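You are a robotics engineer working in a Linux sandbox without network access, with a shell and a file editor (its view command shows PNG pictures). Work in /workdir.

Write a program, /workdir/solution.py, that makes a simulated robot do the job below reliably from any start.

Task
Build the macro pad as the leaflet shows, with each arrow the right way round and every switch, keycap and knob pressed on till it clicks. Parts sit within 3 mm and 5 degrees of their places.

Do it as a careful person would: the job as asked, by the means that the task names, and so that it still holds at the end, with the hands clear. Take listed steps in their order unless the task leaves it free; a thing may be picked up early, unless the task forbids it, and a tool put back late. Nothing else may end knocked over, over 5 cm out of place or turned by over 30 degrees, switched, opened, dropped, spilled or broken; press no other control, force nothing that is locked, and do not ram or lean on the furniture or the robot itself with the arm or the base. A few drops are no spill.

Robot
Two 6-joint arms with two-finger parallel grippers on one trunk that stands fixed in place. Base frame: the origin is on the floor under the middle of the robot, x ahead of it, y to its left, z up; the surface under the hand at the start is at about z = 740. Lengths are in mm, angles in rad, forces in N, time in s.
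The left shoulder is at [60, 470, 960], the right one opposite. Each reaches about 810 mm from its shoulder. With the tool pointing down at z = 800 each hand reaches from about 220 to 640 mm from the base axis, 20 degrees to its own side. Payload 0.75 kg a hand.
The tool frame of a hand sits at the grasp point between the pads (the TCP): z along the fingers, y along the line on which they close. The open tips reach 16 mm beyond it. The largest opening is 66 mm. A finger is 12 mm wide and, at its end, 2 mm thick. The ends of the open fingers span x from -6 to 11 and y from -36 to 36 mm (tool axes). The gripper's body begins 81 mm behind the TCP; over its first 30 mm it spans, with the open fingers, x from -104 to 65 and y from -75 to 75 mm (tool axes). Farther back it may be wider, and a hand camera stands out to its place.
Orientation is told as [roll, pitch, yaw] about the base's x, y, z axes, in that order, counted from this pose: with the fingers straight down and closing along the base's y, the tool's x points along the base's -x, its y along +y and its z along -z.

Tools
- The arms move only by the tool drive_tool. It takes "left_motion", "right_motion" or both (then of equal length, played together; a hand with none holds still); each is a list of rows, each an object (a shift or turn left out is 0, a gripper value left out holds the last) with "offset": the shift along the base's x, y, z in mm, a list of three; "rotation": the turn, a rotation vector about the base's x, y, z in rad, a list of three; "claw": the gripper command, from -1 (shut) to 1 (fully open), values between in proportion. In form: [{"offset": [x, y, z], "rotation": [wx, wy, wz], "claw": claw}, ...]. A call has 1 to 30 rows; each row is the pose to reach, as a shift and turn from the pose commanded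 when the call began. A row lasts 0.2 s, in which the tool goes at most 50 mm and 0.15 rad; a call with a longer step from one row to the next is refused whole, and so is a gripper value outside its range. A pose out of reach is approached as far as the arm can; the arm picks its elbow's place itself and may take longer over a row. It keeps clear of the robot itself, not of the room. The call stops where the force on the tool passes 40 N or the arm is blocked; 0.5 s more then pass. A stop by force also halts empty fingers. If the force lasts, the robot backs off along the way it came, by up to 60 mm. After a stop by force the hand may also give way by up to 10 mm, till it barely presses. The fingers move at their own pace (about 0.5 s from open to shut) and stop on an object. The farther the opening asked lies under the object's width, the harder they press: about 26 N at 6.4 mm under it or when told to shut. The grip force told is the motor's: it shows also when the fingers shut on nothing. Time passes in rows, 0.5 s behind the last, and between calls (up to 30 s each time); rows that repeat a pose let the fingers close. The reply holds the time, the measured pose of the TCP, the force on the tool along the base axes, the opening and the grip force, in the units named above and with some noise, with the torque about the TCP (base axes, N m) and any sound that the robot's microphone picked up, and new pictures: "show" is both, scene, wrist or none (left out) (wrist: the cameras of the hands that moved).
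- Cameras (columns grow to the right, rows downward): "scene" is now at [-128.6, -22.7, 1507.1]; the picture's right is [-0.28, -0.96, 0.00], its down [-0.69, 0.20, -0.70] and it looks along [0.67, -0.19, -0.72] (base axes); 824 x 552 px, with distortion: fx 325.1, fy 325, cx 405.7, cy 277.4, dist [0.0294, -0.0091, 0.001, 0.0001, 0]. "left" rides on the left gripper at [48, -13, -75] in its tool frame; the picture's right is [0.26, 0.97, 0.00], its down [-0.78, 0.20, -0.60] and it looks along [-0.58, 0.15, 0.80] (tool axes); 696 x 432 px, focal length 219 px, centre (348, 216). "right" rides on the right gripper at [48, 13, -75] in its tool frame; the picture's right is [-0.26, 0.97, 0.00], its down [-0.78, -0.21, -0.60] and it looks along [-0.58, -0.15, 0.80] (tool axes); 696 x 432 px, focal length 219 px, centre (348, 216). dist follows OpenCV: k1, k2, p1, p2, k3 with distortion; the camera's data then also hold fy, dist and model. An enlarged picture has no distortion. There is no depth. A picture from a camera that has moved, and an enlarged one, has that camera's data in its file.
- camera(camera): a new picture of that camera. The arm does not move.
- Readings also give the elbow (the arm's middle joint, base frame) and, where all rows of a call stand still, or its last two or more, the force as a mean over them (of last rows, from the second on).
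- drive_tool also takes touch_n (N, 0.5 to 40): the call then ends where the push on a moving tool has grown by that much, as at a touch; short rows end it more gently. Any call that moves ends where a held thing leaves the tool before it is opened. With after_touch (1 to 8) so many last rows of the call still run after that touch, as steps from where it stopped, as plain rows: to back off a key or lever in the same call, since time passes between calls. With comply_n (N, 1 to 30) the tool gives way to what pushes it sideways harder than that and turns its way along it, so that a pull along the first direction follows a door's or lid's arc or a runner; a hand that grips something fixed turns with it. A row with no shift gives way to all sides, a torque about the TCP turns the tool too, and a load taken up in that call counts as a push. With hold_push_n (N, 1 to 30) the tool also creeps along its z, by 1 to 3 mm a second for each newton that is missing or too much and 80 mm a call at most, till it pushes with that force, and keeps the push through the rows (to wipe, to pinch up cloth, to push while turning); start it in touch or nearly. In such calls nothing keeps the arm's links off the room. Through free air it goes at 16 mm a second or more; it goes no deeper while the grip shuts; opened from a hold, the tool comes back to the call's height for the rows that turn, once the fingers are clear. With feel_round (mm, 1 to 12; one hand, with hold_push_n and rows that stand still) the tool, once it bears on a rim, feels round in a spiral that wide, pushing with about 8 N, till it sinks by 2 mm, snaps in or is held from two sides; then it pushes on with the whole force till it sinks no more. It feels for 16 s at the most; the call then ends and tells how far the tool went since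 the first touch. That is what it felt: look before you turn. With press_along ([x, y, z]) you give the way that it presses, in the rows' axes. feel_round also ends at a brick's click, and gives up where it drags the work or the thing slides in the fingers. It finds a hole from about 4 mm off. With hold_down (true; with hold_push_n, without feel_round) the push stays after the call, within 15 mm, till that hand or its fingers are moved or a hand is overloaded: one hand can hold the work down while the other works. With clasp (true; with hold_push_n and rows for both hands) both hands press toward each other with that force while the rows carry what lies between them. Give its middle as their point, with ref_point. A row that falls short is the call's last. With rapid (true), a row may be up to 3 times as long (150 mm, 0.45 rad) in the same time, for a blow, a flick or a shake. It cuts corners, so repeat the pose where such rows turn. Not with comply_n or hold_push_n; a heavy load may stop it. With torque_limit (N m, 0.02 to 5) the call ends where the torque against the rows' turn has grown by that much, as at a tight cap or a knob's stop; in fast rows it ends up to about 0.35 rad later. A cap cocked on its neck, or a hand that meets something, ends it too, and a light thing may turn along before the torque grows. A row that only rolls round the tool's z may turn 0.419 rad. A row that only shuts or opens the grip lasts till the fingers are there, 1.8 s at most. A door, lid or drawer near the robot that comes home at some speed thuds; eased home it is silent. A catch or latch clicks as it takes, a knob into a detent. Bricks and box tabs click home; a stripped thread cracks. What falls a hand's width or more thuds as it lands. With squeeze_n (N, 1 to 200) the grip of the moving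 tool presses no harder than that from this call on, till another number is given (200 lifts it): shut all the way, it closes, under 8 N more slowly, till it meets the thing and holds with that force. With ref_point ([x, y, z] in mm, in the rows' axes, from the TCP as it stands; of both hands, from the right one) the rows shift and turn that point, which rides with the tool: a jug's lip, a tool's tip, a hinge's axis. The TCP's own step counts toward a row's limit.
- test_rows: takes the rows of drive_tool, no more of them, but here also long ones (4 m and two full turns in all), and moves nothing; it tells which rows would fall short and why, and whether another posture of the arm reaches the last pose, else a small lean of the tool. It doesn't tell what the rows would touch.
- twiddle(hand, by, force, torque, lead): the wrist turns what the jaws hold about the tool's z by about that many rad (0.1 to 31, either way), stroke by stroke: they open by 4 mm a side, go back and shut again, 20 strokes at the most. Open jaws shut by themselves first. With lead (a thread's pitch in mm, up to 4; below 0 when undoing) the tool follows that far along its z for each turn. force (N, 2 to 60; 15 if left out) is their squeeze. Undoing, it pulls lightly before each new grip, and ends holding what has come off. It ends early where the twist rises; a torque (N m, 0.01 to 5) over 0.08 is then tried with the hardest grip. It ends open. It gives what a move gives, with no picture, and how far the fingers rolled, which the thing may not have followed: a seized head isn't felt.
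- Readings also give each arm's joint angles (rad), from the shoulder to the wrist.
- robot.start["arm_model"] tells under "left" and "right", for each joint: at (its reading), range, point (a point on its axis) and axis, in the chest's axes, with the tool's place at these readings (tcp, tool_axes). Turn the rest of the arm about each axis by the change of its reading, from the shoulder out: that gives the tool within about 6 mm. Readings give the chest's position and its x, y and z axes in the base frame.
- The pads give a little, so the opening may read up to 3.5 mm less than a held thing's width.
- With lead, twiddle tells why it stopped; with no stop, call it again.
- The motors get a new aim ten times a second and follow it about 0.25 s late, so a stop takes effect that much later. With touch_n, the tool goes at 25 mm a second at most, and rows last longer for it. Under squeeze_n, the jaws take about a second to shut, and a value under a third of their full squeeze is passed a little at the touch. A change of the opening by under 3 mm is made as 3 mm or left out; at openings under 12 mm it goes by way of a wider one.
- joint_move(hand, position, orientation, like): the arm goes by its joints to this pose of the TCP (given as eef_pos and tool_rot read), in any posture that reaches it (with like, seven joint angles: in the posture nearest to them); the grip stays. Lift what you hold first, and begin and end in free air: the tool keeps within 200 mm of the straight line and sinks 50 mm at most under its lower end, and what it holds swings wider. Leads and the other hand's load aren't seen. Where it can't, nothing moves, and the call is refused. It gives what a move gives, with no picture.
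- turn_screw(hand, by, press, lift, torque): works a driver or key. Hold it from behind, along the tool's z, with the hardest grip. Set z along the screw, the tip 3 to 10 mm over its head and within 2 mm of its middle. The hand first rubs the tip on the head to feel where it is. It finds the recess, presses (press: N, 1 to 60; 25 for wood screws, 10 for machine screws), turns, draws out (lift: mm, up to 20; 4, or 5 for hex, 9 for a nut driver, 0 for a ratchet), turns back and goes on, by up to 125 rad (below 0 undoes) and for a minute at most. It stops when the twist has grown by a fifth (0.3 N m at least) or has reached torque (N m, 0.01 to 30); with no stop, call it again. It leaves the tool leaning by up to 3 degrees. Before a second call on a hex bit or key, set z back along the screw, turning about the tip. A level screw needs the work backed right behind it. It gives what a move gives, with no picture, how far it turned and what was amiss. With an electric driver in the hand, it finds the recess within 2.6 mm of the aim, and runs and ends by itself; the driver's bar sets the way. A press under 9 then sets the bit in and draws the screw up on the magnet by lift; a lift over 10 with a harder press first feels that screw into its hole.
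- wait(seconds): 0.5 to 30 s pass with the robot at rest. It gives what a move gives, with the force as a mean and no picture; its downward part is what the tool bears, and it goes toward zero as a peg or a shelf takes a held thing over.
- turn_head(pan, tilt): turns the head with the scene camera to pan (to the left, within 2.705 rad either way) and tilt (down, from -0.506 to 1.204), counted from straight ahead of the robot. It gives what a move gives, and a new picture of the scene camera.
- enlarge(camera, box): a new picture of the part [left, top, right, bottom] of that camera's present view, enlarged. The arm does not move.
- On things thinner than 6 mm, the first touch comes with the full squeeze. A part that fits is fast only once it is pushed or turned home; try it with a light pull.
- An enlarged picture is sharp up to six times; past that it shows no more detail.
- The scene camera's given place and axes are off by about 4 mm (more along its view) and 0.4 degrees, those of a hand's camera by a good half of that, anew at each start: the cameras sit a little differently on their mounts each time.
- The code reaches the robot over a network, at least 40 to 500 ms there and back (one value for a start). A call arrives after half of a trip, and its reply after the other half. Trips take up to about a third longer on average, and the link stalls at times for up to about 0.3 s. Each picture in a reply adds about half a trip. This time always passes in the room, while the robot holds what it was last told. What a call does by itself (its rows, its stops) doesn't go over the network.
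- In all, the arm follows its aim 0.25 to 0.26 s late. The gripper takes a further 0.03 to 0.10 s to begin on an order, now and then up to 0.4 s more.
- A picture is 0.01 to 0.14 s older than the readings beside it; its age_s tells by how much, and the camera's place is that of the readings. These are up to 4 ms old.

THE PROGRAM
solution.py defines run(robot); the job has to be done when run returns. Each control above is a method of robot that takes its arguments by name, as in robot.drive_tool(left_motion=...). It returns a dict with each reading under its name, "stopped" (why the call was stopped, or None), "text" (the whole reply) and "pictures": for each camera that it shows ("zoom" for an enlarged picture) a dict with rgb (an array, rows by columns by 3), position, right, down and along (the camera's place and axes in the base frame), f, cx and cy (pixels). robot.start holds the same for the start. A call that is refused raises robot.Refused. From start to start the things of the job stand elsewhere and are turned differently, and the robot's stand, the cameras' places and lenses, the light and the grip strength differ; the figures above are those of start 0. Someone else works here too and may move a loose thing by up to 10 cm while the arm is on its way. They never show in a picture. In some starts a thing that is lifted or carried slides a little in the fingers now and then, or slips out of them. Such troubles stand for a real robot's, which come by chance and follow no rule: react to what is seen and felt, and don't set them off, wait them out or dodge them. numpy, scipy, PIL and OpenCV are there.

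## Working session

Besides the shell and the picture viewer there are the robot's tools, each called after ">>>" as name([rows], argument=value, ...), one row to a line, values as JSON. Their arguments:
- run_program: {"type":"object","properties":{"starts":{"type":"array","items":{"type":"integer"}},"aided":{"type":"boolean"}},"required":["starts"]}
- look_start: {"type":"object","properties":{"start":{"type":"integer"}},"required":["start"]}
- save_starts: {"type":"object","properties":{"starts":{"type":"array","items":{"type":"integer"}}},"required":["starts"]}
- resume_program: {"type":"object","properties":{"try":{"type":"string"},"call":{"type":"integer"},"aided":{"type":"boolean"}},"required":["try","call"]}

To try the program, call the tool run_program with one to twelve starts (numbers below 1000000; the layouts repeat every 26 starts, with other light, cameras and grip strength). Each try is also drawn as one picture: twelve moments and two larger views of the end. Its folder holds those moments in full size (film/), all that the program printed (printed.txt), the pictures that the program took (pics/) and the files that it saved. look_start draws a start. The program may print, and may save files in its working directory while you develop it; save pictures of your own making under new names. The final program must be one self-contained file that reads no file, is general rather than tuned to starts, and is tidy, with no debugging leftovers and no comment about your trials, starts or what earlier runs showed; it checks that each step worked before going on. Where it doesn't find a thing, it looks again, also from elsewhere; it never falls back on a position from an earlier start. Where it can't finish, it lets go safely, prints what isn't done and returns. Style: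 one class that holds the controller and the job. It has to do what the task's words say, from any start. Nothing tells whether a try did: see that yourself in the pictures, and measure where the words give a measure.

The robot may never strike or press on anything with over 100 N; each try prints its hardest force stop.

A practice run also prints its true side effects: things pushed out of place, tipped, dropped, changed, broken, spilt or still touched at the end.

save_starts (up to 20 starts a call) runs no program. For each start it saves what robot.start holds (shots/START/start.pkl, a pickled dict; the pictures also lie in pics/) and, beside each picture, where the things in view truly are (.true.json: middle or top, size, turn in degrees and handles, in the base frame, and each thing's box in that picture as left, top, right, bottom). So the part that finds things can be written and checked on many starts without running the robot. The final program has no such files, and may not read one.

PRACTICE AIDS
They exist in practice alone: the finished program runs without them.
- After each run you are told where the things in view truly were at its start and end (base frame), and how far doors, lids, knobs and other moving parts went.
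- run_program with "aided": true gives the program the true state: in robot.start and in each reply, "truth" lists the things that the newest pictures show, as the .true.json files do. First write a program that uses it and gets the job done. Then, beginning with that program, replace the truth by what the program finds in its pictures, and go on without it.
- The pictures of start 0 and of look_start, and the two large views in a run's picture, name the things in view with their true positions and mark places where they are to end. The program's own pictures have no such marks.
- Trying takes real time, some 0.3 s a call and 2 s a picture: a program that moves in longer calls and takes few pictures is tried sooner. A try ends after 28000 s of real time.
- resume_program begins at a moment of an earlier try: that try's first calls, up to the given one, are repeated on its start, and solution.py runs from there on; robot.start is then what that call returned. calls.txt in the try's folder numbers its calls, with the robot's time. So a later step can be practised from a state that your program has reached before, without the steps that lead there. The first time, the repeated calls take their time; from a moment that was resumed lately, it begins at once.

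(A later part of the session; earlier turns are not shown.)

```bash
cd /workdir; cat src/m_core.py
```

```text
# ---------------------------------------------------------------- the controller and the job

STIFFNESS = np.array([45.0, 260.0, 230.0, 13.0, 120.0, 10.0]) * 1000
SAG = np.array([0.0, 0.018, 0.014, 0.025, 0.0, 0.0])
FRICTION = np.array([0.0015, 0.007, 0.007, 0.0015, 0.004, 0.0025])
LOAD_FRICTION = np.array([0.0, 0.007, 0.001, 0.0, 0.0, 0.0])
ARM_DOUBT = np.array([0.012, 0.02, 0.02, 0.04, 0.04, 0.07, 0.01, 0.01, 1.2])
HEAD_DOUBT = np.array([4, 4, 4, 0.007, 0.007, 0.007])
SIGHT_DOUBT = np.diag(np.array([0.35, 0.35, 0.35, 0.004, 0.004, 0.002]) ** 2)
HOLD_DOUBT, SLIDE_DOUBT = np.array([1.0, 0.4, 0.5, 0.015, 0.03, 0.015]), np.array([3.0, 0.5, 3.0, 0.04, 0.2, 0.1])
SLIDING_FORCE = 2.0


class Mishap(Exception):
    """A step did not work out; the robot takes a fresh look and plans anew."""


class MacroPadBuilder:
    def __init__(self, robot):
        self.robot, self.chance, self.snapped = robot, np.random.default_rng(0), False
        self.errors, self.doubt, self.things = np.zeros(0), np.zeros((0, 0)), []
        self.clutter, self.front, self.station = np.zeros(BENCH_CELLS, np.float32), None, None
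        start = robot.start
        chest = pose(start["chest position"], turn_of(np.array(start["chest axes"]).T))
        self.head = Record(name="scene", slot=self.new_slot(HEAD_DOUBT))
        self.hands = [Record(name=name, arm=arm_of(start["arm_model"][name], chest), slot=self.new_slot(ARM_DOUBT),
                             lag=np.zeros(6), slip=np.zeros(6), load=None, parked=False) for name in ("left", "right")]
        self.read(start)
        for hand in self.hands:
            hand.lens = view_of(start["pictures"][hand.name])
            hand.told_mount = hand.mount = inverse(hand.reading) @ hand.lens.frame
        self.pad = self.new_thing("case", "case", case_shape(), None)
        self.board = self.new_thing("board", "board", board_shape(), flat(0, 0, CASE_FLOOR))
        self.plate = self.new_thing("plate", "plate", plate_shape(), flat(0, 0, BOARD_TOP))
        switches = [self.new_thing("switch", "switch", switch_shape(), flat(*spot, BOARD_TOP)) for spot in KEY_SPOTS]
        caps = [self.new_thing(colour, "cap", cap_shape(colour), flat(*spot, CAP_SEAT))
                for colour, spot in zip(CAP_MARKS, KEY_SPOTS)]
        knobs = [self.new_thing(colour, "knob", knob_shape(), flat(*spot, KNOB_SEAT)) for colour, spot in KNOB_SPOTS.items()]
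        for cap in caps:
            cap.symmetry = 4 if CAP_MARKS[cap.name] in ("dot", "square") else 1
        self.steps = [[self.board], [self.plate], switches, caps[1::3], caps[::3] + caps[2::3], knobs]

    # ------------------------------------------------------------ what the robot believes

    def new_slot(self, deviations):
        slot = slice(len(self.errors), len(self.errors) + len(deviations))
        self.errors, self.doubt = np.pad(self.errors, (0, len(deviations))), np.pad(self.doubt, (0, len(deviations)))
        self.doubt[slot, slot] = np.diag(np.square(deviations))
        return slot

    def new_thing(self, name, sort, shape, seat):
        thing = Record(name=name, kind=sort, shape=shape, seat=seat, seated=False, frame=None, failures=0.0,
                       misses=[], slot=self.new_slot(np.ones(6)), **KINDS[sort])
        self.things.append(thing)
        return thing

    def believe(self, thing, frame, deviations):
        thing.frame = frame
        self.doubt[thing.slot, :] = self.doubt[:, thing.slot] = 0
        self.loosen(thing, deviations)

    def loosen(self, thing, deviations):
        self.doubt[thing.slot, thing.slot] += np.diag(np.square(deviations))

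    def read(self, reply):
        for hand in self.hands:
            turn = Rotation.from_euler("xyz", reply[hand.name + "_tool_rot"]).as_rotvec()
            hand.reading = pose(reply[hand.name + "_eef_pos"], turn) @ DOWNWARD
            hand.angles = solve(hand.arm, hand.reading)
            hand.opening = reply[hand.name + "_opening"]
            hand.force = np.array(reply[hand.name + "_contact_force"])
            hand.joints = list(reply[hand.name + "_joint angles"])
        self.snapped |= any("heard" in line and "snap" in line for line in reply["text"].splitlines())
        return reply

    def joint_effect(self, hand, angles):
        """How the arm's errors (six offsets, two sags under its weight, the hand's length) bend its joints."""
        effect = np.eye(6, 9)
        effect[[1, 2], [6, 7]] = chain(hand.arm, angles)[1][2, 1:3] / 500
        return effect

    def true_tool(self, hand, angles):
        """Where the tool truly is at these joint readings, and how that depends on the arm's errors."""
        effect, errors = self.joint_effect(hand, angles), self.errors[hand.slot]
        tool, slopes = chain(hand.arm, angles + effect @ errors)
        slopes = slopes @ effect
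        slopes[:3, 8] = tool[:3, 2]
        return tool @ flat(0, 0, errors[8]), slopes

    def tool(self, hand):
        return self.true_tool(hand, hand.angles)[0]

    def angles_for(self, hand, tool):
        errors = self.errors[hand.slot]
        angles = solve(hand.arm, tool @ flat(0, 0, -errors[8]))
        return angles - self.joint_effect(hand, angles) @ errors

    def place_view(self, view):
        """Gives a view its camera's true pose and that pose's dependence on the errors."""
        if view.eye is self.head:
            view.frame, view.slopes = moved(view.told, self.errors[self.head.slot]), np.eye(6)
        else:
            view.tool, slopes = self.true_tool(view.eye, solve(view.eye.arm, view.told @ inverse(view.eye.told_mount)))
            view.frame = view.tool @ view.eye.mount
            view.slopes = lever(view.frame[:3, 3] - view.tool[:3, 3]) @ slopes

    def sight_slopes(self, view, thing):
        slopes = np.zeros((6, len(self.errors)))
        slopes[:, thing.slot] = np.eye(6)
        slopes[:, view.eye.slot] = -lever(thing.frame[:3, 3] - view.frame[:3, 3]) @ view.slopes
        return slopes

    def sight_doubt(self, view, thing):
        slopes, depth = self.sight_slopes(view, thing), 0.004 * np.r_[thing.frame[:3, 3] - view.frame[:3, 3], 0, 0, 0]
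        return slopes @ self.doubt @ slopes.T + SIGHT_DOUBT + np.outer(depth, depth)

    def learn(self, view, thing, found):
        """Iterated Kalman update of the cameras' errors and of all poses with one sighting."""
        seen, total = inverse(view.frame) @ found.frame, np.zeros(len(self.errors))
        for _ in range(3):
            slopes = self.sight_slopes(view, thing)
            mix = np.eye(6) + found.firmness @ self.sight_doubt(view, thing)
            gain = self.doubt @ slopes.T @ np.linalg.inv(mix)
            step = gain @ (found.firmness @ (gap(thing.frame, view.frame @ seen) + slopes @ total) + found.pull) - total
            total += step
            self.errors += step
            for other in self.things:
                if other.frame is not None:
                    other.frame = moved(other.frame, step[other.slot])
            self.place_view(view)
        self.doubt -= gain @ found.firmness @ slopes @ self.doubt
        self.doubt = (self.doubt + self.doubt.T) / 2
        thing.frame = view.frame @ seen

    # ------------------------------------------------------------ looking

    def view_from(self, hand):
        """What a hand's camera would see now, without the picture."""
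        view = Record(eye=hand, told=hand.reading @ hand.told_mount, f=hand.lens.f, middle=hand.lens.middle)
        self.place_view(view)
        return view

    def look(self, hand, points, margin):
        """An enlarged picture of a hand's camera that takes in these points with a margin (mm)."""
        camera = self.view_from(hand)
        size = np.array(hand.lens.rgb.shape[1::-1])
        pixels = np.clip(project(camera, points), 0, size)
        border = margin * camera.f / norm(np.mean(points, 0) - camera.frame[:3, 3])
        half = size / 2 * np.clip(np.max((np.ptp(pixels, axis=0) + 2 * border) / size), 1 / 6, 0.99)
        middle = np.clip((pixels.min(0) + pixels.max(0)) / 2, half, size - half)
        box = np.rint(np.r_[middle - half, middle + half]).astype(int).tolist()
        view = view_of(self.robot.enlarge(camera=hand.name, box=box)["pictures"]["zoom"])
        view.eye, view.told = hand, view.frame
        self.place_view(view)
        view.screens = placed(finger_solids(hand.opening, 0.8), view.tool)
        return view

    def find_fingers(self, hand):
        """Measures where the hand's camera sits, from the open fingertips in its picture."""
        shape = fingertips_shape(hand.opening)
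        view = self.look(hand, apply(self.tool(hand), shape.corners), 5)
        view.frame, view.screens = hand.mount, []
        starts = search(view, shape, [flat(0, 0, z) for z in (-4, 0, 4)], 45, coarse=2)
        found = max((fit([view], shape, start, [4, 4, 4, 0.005, 0.005, 0.005]) for start in starts),
                    key=lambda result: result.score)
        if found.score > 0.55:
            hand.mount = inverse(found.frame) @ hand.mount
        return found.score > 0.55

    def match_in(self, view, shape, frame, doubt):
        """The best fit of a shape near a pose that is known within a covariance."""
        deviations = np.sqrt(np.diag(doubt))
        scale = view.f / norm(frame[:3, 3] - view.frame[:3, 3])
        reach = min(3 * norm(deviations[:3]) * scale, 240)
        radius = norm(shape.corners).max()
        step = max(7 / (radius * scale), 0.04)
        turns = step * np.arange(-int(min(2.5 * deviations[5], 0.8) / step), int(min(2.5 * deviations[5], 0.8) / step) + 1)
        starts = [frame]
        if reach > 12 or len(turns) > 1:
            starts += search(view, shape, [moved(frame, np.r_[0, 0, 0, 0, 0, turn]) for turn in turns], reach,
                             coarse=3 if scale * radius > 45 else 2)
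        results = [fit([view], shape, start, 2 * doubt, (18, 9, 5, 3), frame) for start in starts]
        return max(results, key=lambda result: result.score)

    def screened(self, view, thing, place):
        """The view, with the other things near a place as screens."""
        others = [other for other in self.lying(thing) if norm(other.frame[:3, 3] - place) < 130]
        screens = [solid for other in others for solid in placed(other.shape.solids, other.frame)]
        return Record(**{**vars(view), "screens": view.screens + screens})

    @staticmethod
    def misses_at(thing, frame):
        """How often a close look has failed to confirm a thing at about this place."""
        return sum(norm(place - frame[:2, 3]) < 12 for place in thing.misses)

    def locate(self, view, thing):
        """Looks for a thing where it is believed to be, and learns from what the view shows of it."""
        screened = self.screened(view, thing, thing.frame[:3, 3])
        found = self.match_in(screened, thing.shape, thing.frame, self.sight_doubt(view, thing))
        if thing.kind == "cap" and thing.symmetry == 1:
            thing.frame = thing.frame @ self.arrow_turn(screened, thing, found.frame)
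            found = self.match_in(screened, thing.shape, thing.frame, self.sight_doubt(view, thing))
        if found.score < thing.near_score - 0.05 * min(self.misses_at(thing, thing.frame), 2):
            return False
        self.learn(view, thing, found)
        return True

    @staticmethod
    def arrow_turn(view, cap, frame):
        """The quarter turn that lays the model's arrow on the arrow that is seen."""
        return max((flat(0, 0, 0, quarter * np.pi / 2) for quarter in range(4)),
                   key=lambda turn: fit([view], cap.shape, frame @ turn, [0.3, 0.3, 0.3, 0.01, 0.01, 0.02], (4,)).score)

    def sight(self, hand, thing):
        """Looks closely at a thing that may have shifted a little."""
        self.loosen(thing, [2.2, 2.2, 0, 0, 0, 0.02 if not thing.lean else 0.06])
        margin = 2.5 * np.sqrt(np.trace(self.sight_doubt(self.view_from(hand), thing)[:3, :3]))
        view = self.look(hand, apply(thing.frame, thing.shape.corners), margin)
        if hand.load is not None:
            view.screens += placed(hand.load.shape.solids, view.tool @ hand.hold)
        if not self.locate(view, thing):
            thing.misses.append(thing.frame[:2, 3])
            raise Mishap(f"the {thing.name} is not where it was")

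    def see_load(self, hand):
        """Measures how a part sits in the fingers: as it was taken, unless it has slid."""
        thing = hand.load
        view = self.look(hand, apply(self.tool(hand) @ hand.hold, thing.shape.corners), 8)
        start = view.tool @ hand.first_hold
        spread = lever(start[:3, 3] - apply(view.tool, (3, 0, 13))) @ np.kron(np.eye(2), view.tool[:3, :3])
        firm, slid = (self.match_in(view, thing.shape, start, spread @ np.diag(doubt ** 2) @ spread.T)
                      for doubt in (HOLD_DOUBT, SLIDE_DOUBT))
        found = slid if slid.score > firm.score + 0.06 else firm
        if found.score < 0.75 * thing.near_score:
            raise Mishap(f"the {thing.name} sits badly in the fingers")
        hand.hold = inverse(view.tool) @ found.frame
        if found is slid:
            hand.first_hold = hand.hold

    def scene_view(self):
        """The whole bench from the head, put together from six enlarged pictures."""
        whole = view_of(self.read(self.robot.turn_head(pan=0.0, tilt=0.85))["pictures"]["scene"])
        size = np.array(whole.rgb.shape[1::-1]) / 6
        middle = project(whole, (500, 0, TABLE))
        corners = [middle + (size - 4) * (column, row) for column in (-1.5, -0.5, 0.5) for row in (-1, 0)]
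        boxes = [np.rint(np.r_[corner - 2, corner - 2 + size]).astype(int).tolist() for corner in corners]
        view = stitched([view_of(self.robot.enlarge(camera="scene", box=box)["pictures"]["zoom"]) for box in boxes])
        view.eye, view.told = self.head, view.frame
        self.place_view(view)
        return view

    def adopt(self, view, things, sightings):
        """Takes the best sightings as the places of things that look alike."""
        def merit(found):
            return found.score - 0.1 * sum(self.misses_at(thing, found.frame) for thing in things)

        sightings = sorted((found for found in sightings if found.score >= things[0].far_score), key=merit, reverse=True)
        seen_from = inverse(view.frame)
        for thing, found in zip(things, sightings):
            perched = thing.kind in ("board", "plate")
            found.frame = view.frame @ seen_from @ found.frame
            if perched:
                self.believe(thing, found.frame, [30, 30, 8, 0.3, 0.3, 0.3])
            else:
                self.believe(thing, flat(*found.frame[:2, 3], TABLE, yaw_of(found.frame)), [30, 30, 0.2, 0.002, 0.002, 0.1])
            self.learn(view, thing, found)
            self.loosen(thing, np.multiply(perched, [0, 0, 3, 0.04, 0.04, 0]))

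    def find_things(self, view):
        """Searches a view for all things whose place is not known: the large ones from the top down, then the rest."""
        for thing in self.missing()[::-1]:
            if not thing.lean:
                bench = bench_map(view, TABLE + 10)
                self.adopt(view, [thing], distinct(fit_large(self.screened(view, thing, place), thing, place, yaw)
                                                   for place, yaw in large_leads(bench, thing)))
        bench = bench_map(view, TABLE + 10)
        for name in dict.fromkeys(thing.name for thing in self.missing() if thing.lean):
            alike = [thing for thing in self.missing() if thing.name == name]
            known = covered(view, bench.height, [apply(thing.frame, thing.shape.corners) for thing in self.lying()])
            self.adopt(view, alike, distinct(fit_small(self.screened(view, alike[0], place), alike[0], place, merit)
                                             for place, merit in small_leads(bench, alike[0], known)))

    def survey(self):
        """Clears the view, forgets where things were and finds them anew."""
        for hand in self.hands:
            self.park(hand)
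        view = self.scene_view()
        for thing in self.things:
            thing.frame = None
        self.find_things(view)
        bodies = [apply(thing.frame, thing.shape.corners) for thing in self.lying()]
        self.clutter = clutter_of(bench_map(view, TABLE), covered(view, TABLE, bodies), view.frame[:3, 3])
        if self.front is None and bodies:
            self.front = np.concatenate(bodies)[:, 0].min() - 6

    # ------------------------------------------------------------ moving

    def command(self, hand):
        """The pose to ask for so that the joints come to their planned angles in spite of weight and friction."""
        levers = -chain(hand.arm, hand.plan)[1][2] / 500
        friction = hand.slip * (FRICTION + LOAD_FRICTION * np.abs(levers))
        return chain(hand.arm, hand.plan - SAG * levers + friction + hand.lag)[0]

    def reset_aim(self, hand):
        """Sets the commanded pose outright, since rows only tell changes to it."""
        hand.plan = hand.angles
        hand.aim = self.command(hand)
        turn = Rotation.from_matrix((hand.aim @ DOWNWARD)[:3, :3]).as_euler("xyz")
        try:
            self.read(self.robot.joint_move(hand=hand.name, position=hand.aim[:3, 3].tolist(), orientation=turn.tolist(),
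                                            like=hand.joints))
        except self.robot.Refused:
            hand.aim = hand.reading

    def drive(self, hand, stops, opening=None, pace=38.0, **options):
        """Leads a hand through postures (joint angles), in rows of at most `pace` mm."""
        aims = []
        for stop in stops:
            last = hand.plan
            speeds = np.array([chain(hand.arm, last + share * (stop - last))[1] @ (stop - last) for share in (0, 0.5, 1)])
            count = int(max(norm(speeds[:, :3]).max() / pace, norm(speeds[:, 3:]).max() / 0.115)) + 1
            for hand.plan in np.linspace(last, stop, count + 1)[1:]:
                hand.slip = np.clip(hand.slip + (stop - last) / count / 0.001, -1, 1)
                aims.append(self.command(hand))
        while aims:
            origin, rows = hand.aim, []
            while aims and len(rows) < 30 and (not rows or norm(rows[-1]["rotation"]) < 1.6):
                step = gap(hand.aim, aims[0])
                excess = max(norm(step[:3]) / 49, norm(step[3:]) / 0.145)
                hand.aim = aims.pop(0) if excess <= 1 else moved(hand.aim, step / np.ceil(excess))
                step = gap(origin, hand.aim)
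                rows.append({"offset": step[:3].tolist(), "rotation": step[3:].tolist()})
            if opening is not None:
                rows[0]["claw"] = opening / 33 - 1
            reply = self.read(self.robot.drive_tool(**{hand.name + "_motion": rows}, **options))
            if reply["stopped"]:
                hand.plan, hand.aim, hand.lag = hand.angles, hand.reading, np.zeros(6)
                raise Mishap(reply["stopped"])
            if hand.load is not None and not self.holds(hand):
                hand.plan = solve(hand.arm, hand.aim) if aims else hand.plan
                raise Mishap(f"the {hand.load.name} has slipped out")

    @staticmethod
    def holds(hand):
        return hand.opening > hand.load.width - 4.2

    def travel(self, hand, *tools, opening=None):
        stops = [self.angles_for(hand, tool) for tool in tools]
        self.drive(hand, stops + stops[-1:] * 2, opening)

    def grip(self, hand, opening, **options):
        self.drive(hand, [hand.plan] * 3, opening, **options)

    def bearing(self, hand, tool, force):
        """The posture to aim for so that the tool, held back at this pose, exerts a force."""
        angles = self.angles_for(hand, tool)
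        return angles + np.asarray(force, float) @ chain(hand.arm, angles)[1][:3] / STIFFNESS

    def way_down(self, hand, goal, height):
        """Postures that come down on a pose so that every joint slides the same way each time."""
        target = self.angles_for(hand, goal)
        above = self.angles_for(hand, raised(goal, height)) - target
        slack = np.where(above < -0.001, -1, 1) * np.maximum([0.002, 0, 0.007, 0.003, 0, 0.003] - np.abs(above), 0)
        return [target + share * (above + slack) for share in (1, 1, 0.55, 0.2, 0, 0, 0)]

    def learn_lag(self, hand, share):
        hand.lag = np.clip(hand.lag + share * np.clip(hand.plan - hand.angles, -0.012, 0.012), -0.012, 0.012)

    def settle(self, hand, goal, within, tries, height=12.0):
        """Comes down on a pose again and again, learning how the joints trail, until the tool is near enough:
        across the fingers' line, along it and in height."""
        axes = np.array([np.cross(goal[:3, 1], UP), goal[:3, 1], UP])
        for _ in range(tries):
            self.drive(hand, self.way_down(hand, goal, height))
            error = gap(goal, self.tool(hand))
            if norm((axes @ error[:3] / within)[:2]) < 1 and abs(error[2]) < within[2] and norm(error[3:]) < 0.015:
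                return
            self.learn_lag(hand, 0.6)
        if norm(error[:2]) > 4.5 or abs(error[2]) > 9:
            raise Mishap("the hand does not get to its place")

    def headroom(self, hand, tool):
        """How far a pose has to be raised so that the hand and its load pass over everything on the bench."""
        points = hand_points(hand.opening)
        if hand.load is not None:
            points = np.r_[points, apply(hand.hold, hand.load.shape.corners)]
        points = apply(tool, points)
        tops = np.clip(cv2.dilate(self.clutter, disc(16))[bench_cells(points)] + 22, 50, 115)
        return max((TABLE + tops - points[:, 2]).max(), 0)

    def way_across(self, hand, goal):
        """Postures that lead from over the hand's place to over a goal."""
        here = self.true_tool(hand, hand.plan)[0]
        step = gap(here, goal)
        if norm(step[:2]) < 12 and norm(step[3:]) < 0.15:
            return []
        start, end = (self.angles_for(hand, raised(tool, self.headroom(hand, tool))) for tool in (here, goal))
        count = 2 + int(max(norm(step[:3]) / 60, np.abs(end - start).max() / 0.45))
        tools = [self.true_tool(hand, angles)[0] for angles in np.linspace(start, end, count)]
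        lifts = maximum_filter1d([self.headroom(hand, tool) for tool in tools], 3)
        return [self.angles_for(hand, raised(tool, lift)) for tool, lift in zip(tools, lifts)]

    def park(self, hand):
        """Takes a hand to its own side, out of the head's view and the other hand's way."""
        if not hand.parked:
            goal = flat(270, 0.92 * hand.arm.shoulder[1], 1020) @ DOWNWARD
            self.drive(hand, self.way_across(hand, goal) + [self.angles_for(hand, goal)])
            hand.parked = True

    def fly(self, hand, goal, opening=None):
        """Takes a hand over everything on the bench to a pose in free air."""
        self.park(self.hands[hand is self.hands[0]])
        hand.parked, hand.lag = False, 0.6 * hand.lag
        self.drive(hand, self.way_across(hand, goal) + self.way_down(hand, goal, 10), opening)
        error = gap(goal, self.tool(hand))
        if norm(error[:3]) > 18 or norm(error[3:]) > 0.12:
            raise Mishap("the arm has fallen short")
        self.learn_lag(hand, 0.4)
```

```bash
cd /workdir; cat src/n_plan.py src/f_plan.py src/d_arm.py
```

```text
    # ------------------------------------------------------------ planning

    def lying(self, *but):
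        """The things that lie at a known place; the pad stands for all that is built into it."""
        return [thing for thing in self.things if thing.frame is not None and thing not in but]

    def missing(self):
        return [thing for thing in self.things if thing.frame is None and not thing.seated
                and not any(thing is hand.load for hand in self.hands)]

    def remaining(self):
        return [thing for step in self.steps for thing in step if not thing.seated]

    def reach_costs(self, grasps, frames, lean=0.0):
        """Cost of each grasp on a part at each of some poses; indexed by pose, hand, place of the grasp and tilt."""
        tools = frames[:, None, None] @ grasps
        return np.stack([strain(hand.arm, tools, lean) for hand in self.hands], 1) + (TILTS / 0.42) ** 2

    def pick_costs(self, thing):
        cost = self.reach_costs(thing.grasps, thing.frame[None])[0]
        return cost + crowding(thing.frame @ thing.grasps, min(thing.width + 11, 66), self.lying(thing), self.clutter) + thing.failures

    def opening_for(self, thing, tool):
        """How wide to open for a grasp: the wider the safer, as far as there is room."""
        openings = np.minimum(thing.width + np.array([18, 14, 11]), 66)
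        costs = [crowding(tool, opening, self.lying(thing), self.clutter) for opening in openings]
        return openings[np.argmin(np.add(costs, (0, 0.5, 1)))]

    def seat_costs(self, thing, seats, crowd=0.0):
        """Like reach_costs, for a part that may be turned onto its seat in any way that looks the same."""
        cost = self.reach_costs(thing.grasps, seats, thing.lean) * (1.5 if thing.lean else 1) + crowd
        return cost.min(2, keepdims=True) if thing.symmetry > 1 else cost

    def neighbour_costs(self, thing, tools, later=False):
        """How near the fingers come to the caps and knobs on the pad: now, or once all the others are on."""
        others = [Record(frame=self.pad.frame @ other.seat, boxes=other.boxes) for other in self.things
                  if other.kind in ("cap", "knob") and other is not thing and (other.seated or later and other.kind == thing.kind)]
        return crowding(tools, thing.width + 1, others + self.lying(thing, self.pad), self.clutter)

    def onward_costs(self, thing, later=False):
        seat = self.pad.frame @ thing.seat
        return self.seat_costs(thing, seat[None], self.neighbour_costs(thing, seat @ thing.grasps, later))[0]

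    def direct_way(self, thing, onward):
        """The best hand and grasp to take a part with, given what each grasp costs where the part is to go."""
        cost = self.pick_costs(thing) + onward
        side, place, tilt = np.unravel_index(cost.argmin(), cost.shape)
        return Record(cost=cost.min(), hand=self.hands[side], grasp=(place, tilt), stop=None)

    def free_spots(self, thing, keep_clear=()):
        """Poses on the bench that have room for a thing, and how tight each is."""
        room = room_map(self.lying(thing) + list(keep_clear), self.clutter, self.front)
        places = bench_points(np.argwhere(room[::4, ::4] > 14) * 4, TABLE)
        places = places[places[:, 0] < 580]
        places = places[self.chance.integers(len(places), size=2500 if thing.lean else 9000)]
        spots = level_frames(places, self.chance.uniform(-np.pi, np.pi, len(places)))
        spare = room[bench_cells(footprint(thing.boxes) @ np.swapaxes(spots[:, :3, :3], 1, 2) + places[:, None])].min(1)
        return spots[spare > 9][:1200], np.maximum((26 - spare[spare > 9][:1200]) / 7, 0) ** 2

    def free_spot(self, hand):
        """Where a hand can best put down what it holds."""
        spots, tightness = self.free_spots(hand.load)
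        cost = strain(hand.arm, spots @ inverse(hand.hold)) + tightness + norm(spots[:, :2, 3] - (420, 0)) / 150
        if len(spots) == 0 or cost.min() >= OUT_OF_REACH:
            raise Mishap(f"there is no room for the {hand.load.name}")
        return spots[cost.argmin()]

    def way_round(self, thing, onward, keep_clear=()):
        """The best free spot to put a part down on, so that it can be taken anew from there."""
        spots, tightness = self.free_spots(thing, keep_clear)
        if len(spots) == 0:
            return Record(cost=OUT_OF_REACH)
        there = self.reach_costs(thing.grasps, spots)
        first = there + self.pick_costs(thing)
        cost = first.min((1, 2, 3)) + (there + onward).min((1, 2, 3)) + tightness \
            + norm(spots[:, :3, 3] - thing.frame[:3, 3]) / 400
        best = cost.argmin()
        side, place, tilt = np.unravel_index(first[best].argmin(), first[best].shape)
        return Record(cost=cost[best] + DETOUR, hand=self.hands[side], grasp=(place, tilt), stop=spots[best])

    def next_part(self, parts):
        """Of some parts, one that is easy to build in now, the sooner if the others would crowd it."""
        def urgency(thing):
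            now, later = (min(self.direct_way(thing, self.onward_costs(thing, later)).cost, 20) for later in (False, True))
            return now - 3 * (later - now)
        return min(parts, key=urgency)

    def best_way(self, thing):
        onward = self.onward_costs(thing)
        way = self.direct_way(thing, onward)
        if way.cost > DETOUR + onward.min() + 1:
            way = min(way, self.way_round(thing, onward), key=lambda way: way.cost)
        return way

    def passage(self, stations):
        """The poses that the pad slides through on its way to each of some stations."""
        start, turns = self.pad.frame, wrap(np.arctan2(stations[:, 1, 0], stations[:, 0, 0]) - yaw_of(self.pad.frame))
        return [level_frames(start[:3, 3] + share * (stations[:, :3, 3] - start[:3, 3]), yaw_of(start) + share * turns)
                for share in np.linspace(0, 1, 9)]

    def in_the_way(self, stations):
        """For each station and each loose thing: whether the pad would come too near it, there or on its way."""
        loose, passage = self.lying(self.pad), self.passage(stations)
        near = np.zeros((len(stations), len(loose)), bool)
        for index, thing in enumerate(loose):
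            points = apply(thing.frame, footprint(thing.boxes)) * [1, 1, 0] + TABLE * UP
            clear = [distance_to((points - frames[:, None, :3, 3]) @ frames[:, :3, :3], self.pad.boxes[:2]).min(1)
                     for frames in passage]
            near[:, index] = np.min(clear, 0) < np.minimum(clear[0] - 1, 14)
        return loose, near

    def station_costs(self, stations):
        """What it would cost to build in the remaining parts with the pad at each of these poses."""
        loose, near = self.in_the_way(stations)
        total = np.zeros(len(stations))
        for thing in self.remaining():
            onward = self.seat_costs(thing, stations @ thing.seat)
            by_detour = onward.min((1, 2, 3)) + DETOUR * (1 if thing.lean else 3) + 2
            if thing.frame is None:
                total += by_detour
                continue
            picks = self.pick_costs(thing)
            blocks = near[:, loose.index(thing)]
            direct = np.where(blocks, OUT_OF_REACH, (onward + picks).min((1, 2, 3)) - picks.min())
            total += np.minimum(direct, by_detour) + blocks * (1 if thing.lean else OUT_OF_REACH)
        return total

    def slide_costs(self, stations):
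        """Cost of each grasp for sliding the pad to each of some stations."""
        on_the_way = np.max([self.reach_costs(self.pad.grasps, frames) for frames in self.passage(stations)], 0)
        at_the_end = crowding(stations[:, None, None] @ self.pad.grasps, self.pad.width + 8, [], self.clutter)
        off_centre = norm(self.pad.grasps[:, len(TILTS) // 2, :2, 3])[:, None] / 15
        return self.pick_costs(self.pad) + on_the_way + at_the_end[:, None] + off_centre

    def best_station(self):
        """Where to slide the pad so that the arms can build comfortably, and how to hold it for that."""
        room, outline = room_map([], self.clutter, self.front), footprint(self.pad.boxes[:2])
        places = np.c_[self.chance.uniform((300, -300), (540, 300), (9000, 2)), np.full(9000, TABLE)]
        yaws = self.chance.uniform(-np.pi, np.pi, len(places))
        for _ in range(2):
            stations = level_frames(places, yaws)
            spare = [room[bench_cells(outline @ np.swapaxes(frames[:, :3, :3], 1, 2) + frames[:, None, :3, 3])].min(1)
                     for frames in self.passage(stations)]
            stations = stations[(np.min(spare, 0) >= np.minimum(spare[0] - 2, 10)) & (spare[-1] > 10)][:1200]
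            if len(stations) == 0:
                return Record(cost=np.inf)
            cost = self.station_costs(stations)
            stations, cost = stations[np.argsort(cost)[:120]], np.sort(cost)[:120]
            slides = self.slide_costs(stations)
            cost += slides.min((1, 2, 3))
            seeds = np.repeat(stations[np.argsort(cost)[:20]], 20, 0)
            scatter = self.chance.normal(size=(len(seeds), 3)) * (np.arange(len(seeds)) % 20 > 0)[:, None]
            places, yaws = seeds[:, :3, 3] + scatter * [8, 8, 0], np.arctan2(seeds[:, 1, 0], seeds[:, 0, 0]) + 0.12 * scatter[:, 2]
        best = cost.argmin()
        side, place, tilt = np.unravel_index(slides[best].argmin(), slides[best].shape)
        return Record(cost=cost[best] + DETOUR, hand=self.hands[side], grasp=(place, tilt), stop=stations[best])


# ---------------------------------------------------------------- grasps, reach and room

TILTS = 0.15 * np.arange(-5, 6)
DETOUR, OUT_OF_REACH = 4.0, 1000.0
HAND_BODY = np.array([(side * (35 - 0.2 * abs(y)), y, -81) for side in (1, -1) for y in range(-75, 76, 25)]
                     + [(x, y, z) for x, z in ((45, -71), (65, -78), (-64, -92), (-104, -100)) for y in (-23, 0, 23)])


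def grasps_at(places, low):
    """Poses of the tool on a part for each place (x, y, yaw) and each tilt, the fingertips' lowest corner at `low`."""
    return np.array([[flat(x, y, low + 4.6 * abs(np.sin(tilt)) + 2.5 * np.cos(tilt), yaw) @ pose(turn=(0, tilt, 0))
                      @ DOWNWARD @ flat(-3, 0, 2.5 - FINGERTIP) for tilt in TILTS] for x, y, yaw in places])


def all_round(count, x=0.0, y=0.0):
    return [(x, y, yaw) for yaw in np.arange(count) * 2 * np.pi / count]


def kind(boxes, width, grasps, scores, symmetry=1, drop=0.0, lean=0.0):
    """Boxes are given as middle, half size and rounding; `scores` are what a sighting needs from afar and from
    close by. A part that snaps on is tipped by `lean` to find its seat, and then sinks by `drop`."""
    return dict(boxes=np.array(boxes, float), width=width, grasps=grasps, far_score=scores[0], near_score=scores[1],
                symmetry=symmetry, drop=drop, lean=lean)


CASE_WALLS = [place for side in (1, -1) for turn in (0, np.pi)
              for place in ((side * 65.8, 0, turn + np.pi / 2), (-23, side * 31.8, turn))]
SHAFTS = all_round(12, *KNOB_SPOTS["gold"]) + all_round(12, *KNOB_SPOTS["silver"])
KINDS = {
    "case": kind([(0, 0, 10.3, 69.3, 35.3, 10.3, 0), (0, -37, 6, 30, 3, 6, 0)], 7.0, grasps_at(CASE_WALLS, 14.4), (0.36, 0.44)),
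    "board": kind([(0, 0, 1, 62, 28, 1, 0), (40, 0, 9.3, 6, 19.5, 9.3, 0)], 6.0, grasps_at(SHAFTS, 9.0), (0.42, 0.52)),
    "plate": kind([(0, 0, 2.5, 62, 28, 2.5, 0)], 56.0, grasps_at(all_round(2), 0.6), (0.45, 0.55)),
    "switch": kind([(0, 0, 5.8, 7.3, 7.3, 5.8, 0)], 13.5, grasps_at(all_round(4), 7.0), (0.45, 0.42), 4, 5.0, 0.14),
    "cap": kind([(0, 0, 5.6, 8.5, 8.5, 5.6, 2.4)], 18.0, grasps_at(all_round(4), 2.6), (0.5, 0.48), 4, 2.9, 0.14),
    "knob": kind([(0, 0, 7.8, 9.5, 9.5, 7.8, 9.5)], 19.0, grasps_at(all_round(16), 4.5), (0.44, 0.36), 16, 10.0, 0.3),
}


def strain(arm, tools, lean=0.0, caution=1.0):
    """How awkward poses are for an arm: stretched out, with the wrist straight, or rolled near its stop."""
    upper, lower, hand = arm.links
    along, closing, tip = tools[..., :3, 2], tools[..., :3, 1], tools[..., :3, 3] - arm.shoulder
    cost = 0.0
    for angle in {0.0, lean}:
        outward = tip * [1, 1, 0] / norm(tip[..., :2])[..., None]
        ahead = np.sum(along * outward, -1, keepdims=True)
        pointing = along + (np.cos(angle) - 1) * (ahead * outward + along * UP) \
            + np.sin(angle) * (ahead * UP - along[..., 2:] * outward)
        wrist = tip - hand * pointing
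        span = norm(wrist)
        fall = np.arcsin(wrist[..., 2] / span) - np.arccos(np.minimum((lower ** 2 + span ** 2 - upper ** 2) / (2 * lower * span), 1))
        forearm = wrist * [1, 1, 0] * (np.cos(fall) / norm(wrist[..., :2]))[..., None] + np.sin(fall)[..., None] * UP
        hinge = np.cross(forearm, pointing)
        pitch = np.arctan2(norm(hinge), np.sum(forearm * pointing, -1))
        roll = np.arccos(np.clip(np.sum(hinge * closing, -1) / np.maximum(norm(hinge), 1e-6), -1, 1))
        spare = upper + lower - span
        awkward = np.maximum((80 - spare) / 30, 0) ** 2 + np.maximum((0.65 - pitch) / 0.18, 0) ** 2 + (roll / 3) ** 2
        possible = (spare > 8 + 8 * caution) & (span > 230) & (pitch > 0.2 + 0.12 * caution) & (roll < 2.95 - 0.12 * caution)
        cost = np.maximum(cost, np.where(possible, awkward, OUT_OF_REACH))
    return cost


def hand_points(opening):
    """Points on the fingers and, last, on the gripper's body, in the tool frame."""
    fingers = [(x, side * (opening / 2 + depth), FINGERTIP - up) for side in (1, -1) for up in (0, 5, 10, 16, 24, 34, 46, 66)
               for x in np.linspace(-1.4 - 0.35 * up, 8.5 + 0.28 * up, 3) for depth in (0.1 * up, 1.4 + 0.4 * up)]
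    return np.r_[fingers, HAND_BODY]


def distance_to(points, boxes):
    """From points to the nearest of some boxes."""
    rounding = boxes[:, 6]
    beyond = np.abs(points[..., None, :] - boxes[:, :3]) - boxes[:, 3:6] + rounding[:, None] * [1, 1, 0]
    sideways = norm(np.maximum(beyond[..., :2], 0)) - rounding
    return np.hypot(np.maximum(sideways, 0), np.maximum(beyond[..., 2], 0)).min(-1)


def crowding(tools, opening, things, clutter):
    """How near the hand comes to things, to other clutter and, with its body, to the bench."""
    points = hand_points(opening) @ np.swapaxes(tools[..., :3, :3], -1, -2) + tools[..., None, :3, 3]
    clear = np.minimum(points[..., -len(HAND_BODY):, 2].min(-1) - TABLE - 14, 9)
    for thing in things:
        clear = np.minimum(clear, distance_to(apply(inverse(thing.frame), points), thing.boxes).min(-1))
    cost = 3 * np.maximum((6 - clear) / 4, 0) ** 2 + 30 * (clear < 0.4)
    for radius, weight in ((0, 5), (6, 2), (14, 0.7)):
        heights = cv2.dilate(clutter, disc(radius))[bench_cells(points)]
        intrusion = np.where(heights > 0, TABLE + heights + 2 + radius / 2 - points[..., 2], 0).max(-1)
        cost = cost + weight * np.clip(intrusion / 10, 0, 4)
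    return cost


def footprint(boxes):
    """Points all over the ground plan of some boxes."""
    return np.array([(x + a, y + b, 0) for x, y, _, long, wide, _, _ in boxes
                     for a in np.linspace(-long, long, int(long / 5) + 2) for b in np.linspace(-wide, wide, int(wide / 5) + 2)])


def room_map(things, clutter, front):
    """For each cell of the bench, the distance to the nearest thing, clutter or the bench's front."""
    taken = (clutter > 0).astype(np.uint8)
    taken[:int((front - BENCH_CORNER[0]) / CELL)] = 1
    for thing in things:
        rows, columns = bench_cells(apply(thing.frame, footprint(thing.boxes)))
        cv2.fillConvexPoly(taken, cv2.convexHull(np.c_[columns, rows].astype(np.int32)), 1)
    return CELL * cv2.distanceTransform(1 - taken, cv2.DIST_L2, 5)


def level_frames(places, yaws):
    frames = np.tile(np.eye(4), (len(places), 1, 1))
    frames[:, :3, :3] = Rotation.from_rotvec(np.outer(yaws, UP)).as_matrix()
    frames[:, :3, 3] = places
    return frames


# ---------------------------------------------------------------- the arms' kinematics

def arm_of(model, chest):
    """The six joints of an arm in the base frame, with the tool's pose at the model's joint angles."""
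    used = [index for index, (low, high) in enumerate(model["range"]) if high > low]
    points, axes = apply(chest, model["point"])[used], np.array(model["axis"])[used] @ chest[:3, :3].T
    tool = np.eye(4)
    tool[:3, :3] = Rotation.from_matrix(np.array(model["tool_axes"]).T).as_matrix()
    tool[:3, 3] = model["tcp"]
    tool = chest @ tool
    links = norm(np.diff([points[1], points[2], points[4], tool[:3, 3]], axis=0))
    arm = Record(points=points, axes=axes / norm(axes)[:, None], tool=tool, shoulder=points[1], links=links,
                 at=np.array(model["at"])[used], limits=np.array(model["range"])[used])
    arm.zero = arm.at[:5] - bends(arm, tool)
    return arm


def chain(arm, angles):
    """The tool's pose at these joint angles, and its shift and turn per radian of each joint."""
    frame, points, axes = np.eye(4), [], []
    for point, axis, angle in zip(arm.points, arm.axes, angles - arm.at):
        points.append(apply(frame, point))
        axes.append(frame[:3, :3] @ axis)
        turn = pose(turn=axis * angle)
        turn[:3, 3] = point - turn[:3, :3] @ point
        frame = frame @ turn
    tool = frame @ arm.tool
    return tool, np.c_[np.cross(axes, tool[:3, 3] - points), axes].T


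def wrist_of(arm, tool):
    """The wrist's middle as seen from the shoulder."""
    return tool[:3, 3] - arm.links[2] * tool[:3, 2] - arm.shoulder


def bends(arm, tool):
    """The first five joint angles, up to constants, from the triangle of shoulder, elbow and wrist."""
    upper, lower, _ = arm.links
    wrist = wrist_of(arm, tool)
    span = min(norm(wrist), upper + lower - 1)
    bearing, slope = np.arctan2(wrist[1], wrist[0]), np.arcsin(wrist[2] / norm(wrist))
    rise = slope + np.arccos((upper ** 2 + span ** 2 - lower ** 2) / (2 * upper * span))
    fall = slope - np.arccos((lower ** 2 + span ** 2 - upper ** 2) / (2 * lower * span))
    ahead, left, up = tool[:3, 2] @ (flat(0, 0, 0, bearing) @ pose(turn=(0, -fall, 0)))[:3, :3]
    side = np.sign(arm.axes[0, 2])
    return np.array([side * bearing, -rise, rise - fall, side * np.arctan2(left, -up), np.arccos(np.clip(ahead, -1, 1))])


def solve(arm, tool):
    """The joint angles for a pose of the tool, with the elbow up."""
    angles = np.r_[bends(arm, tool) + arm.zero, 0.0]
    reached, slopes = chain(arm, angles)
    angles[5] = gap(reached, tool)[3:] @ slopes[3:, 5]
    scale = np.array([1, 1, 1, 200, 200, 200.0])
    for _ in range(2):
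        reached, slopes = chain(arm, angles)
        slopes = slopes * scale[:, None]
        step = np.linalg.solve(slopes.T @ slopes + 4 * np.eye(6), slopes.T @ (gap(reached, tool) * scale))
        angles = angles + np.clip(step, -0.02, 0.02)
    return angles
```

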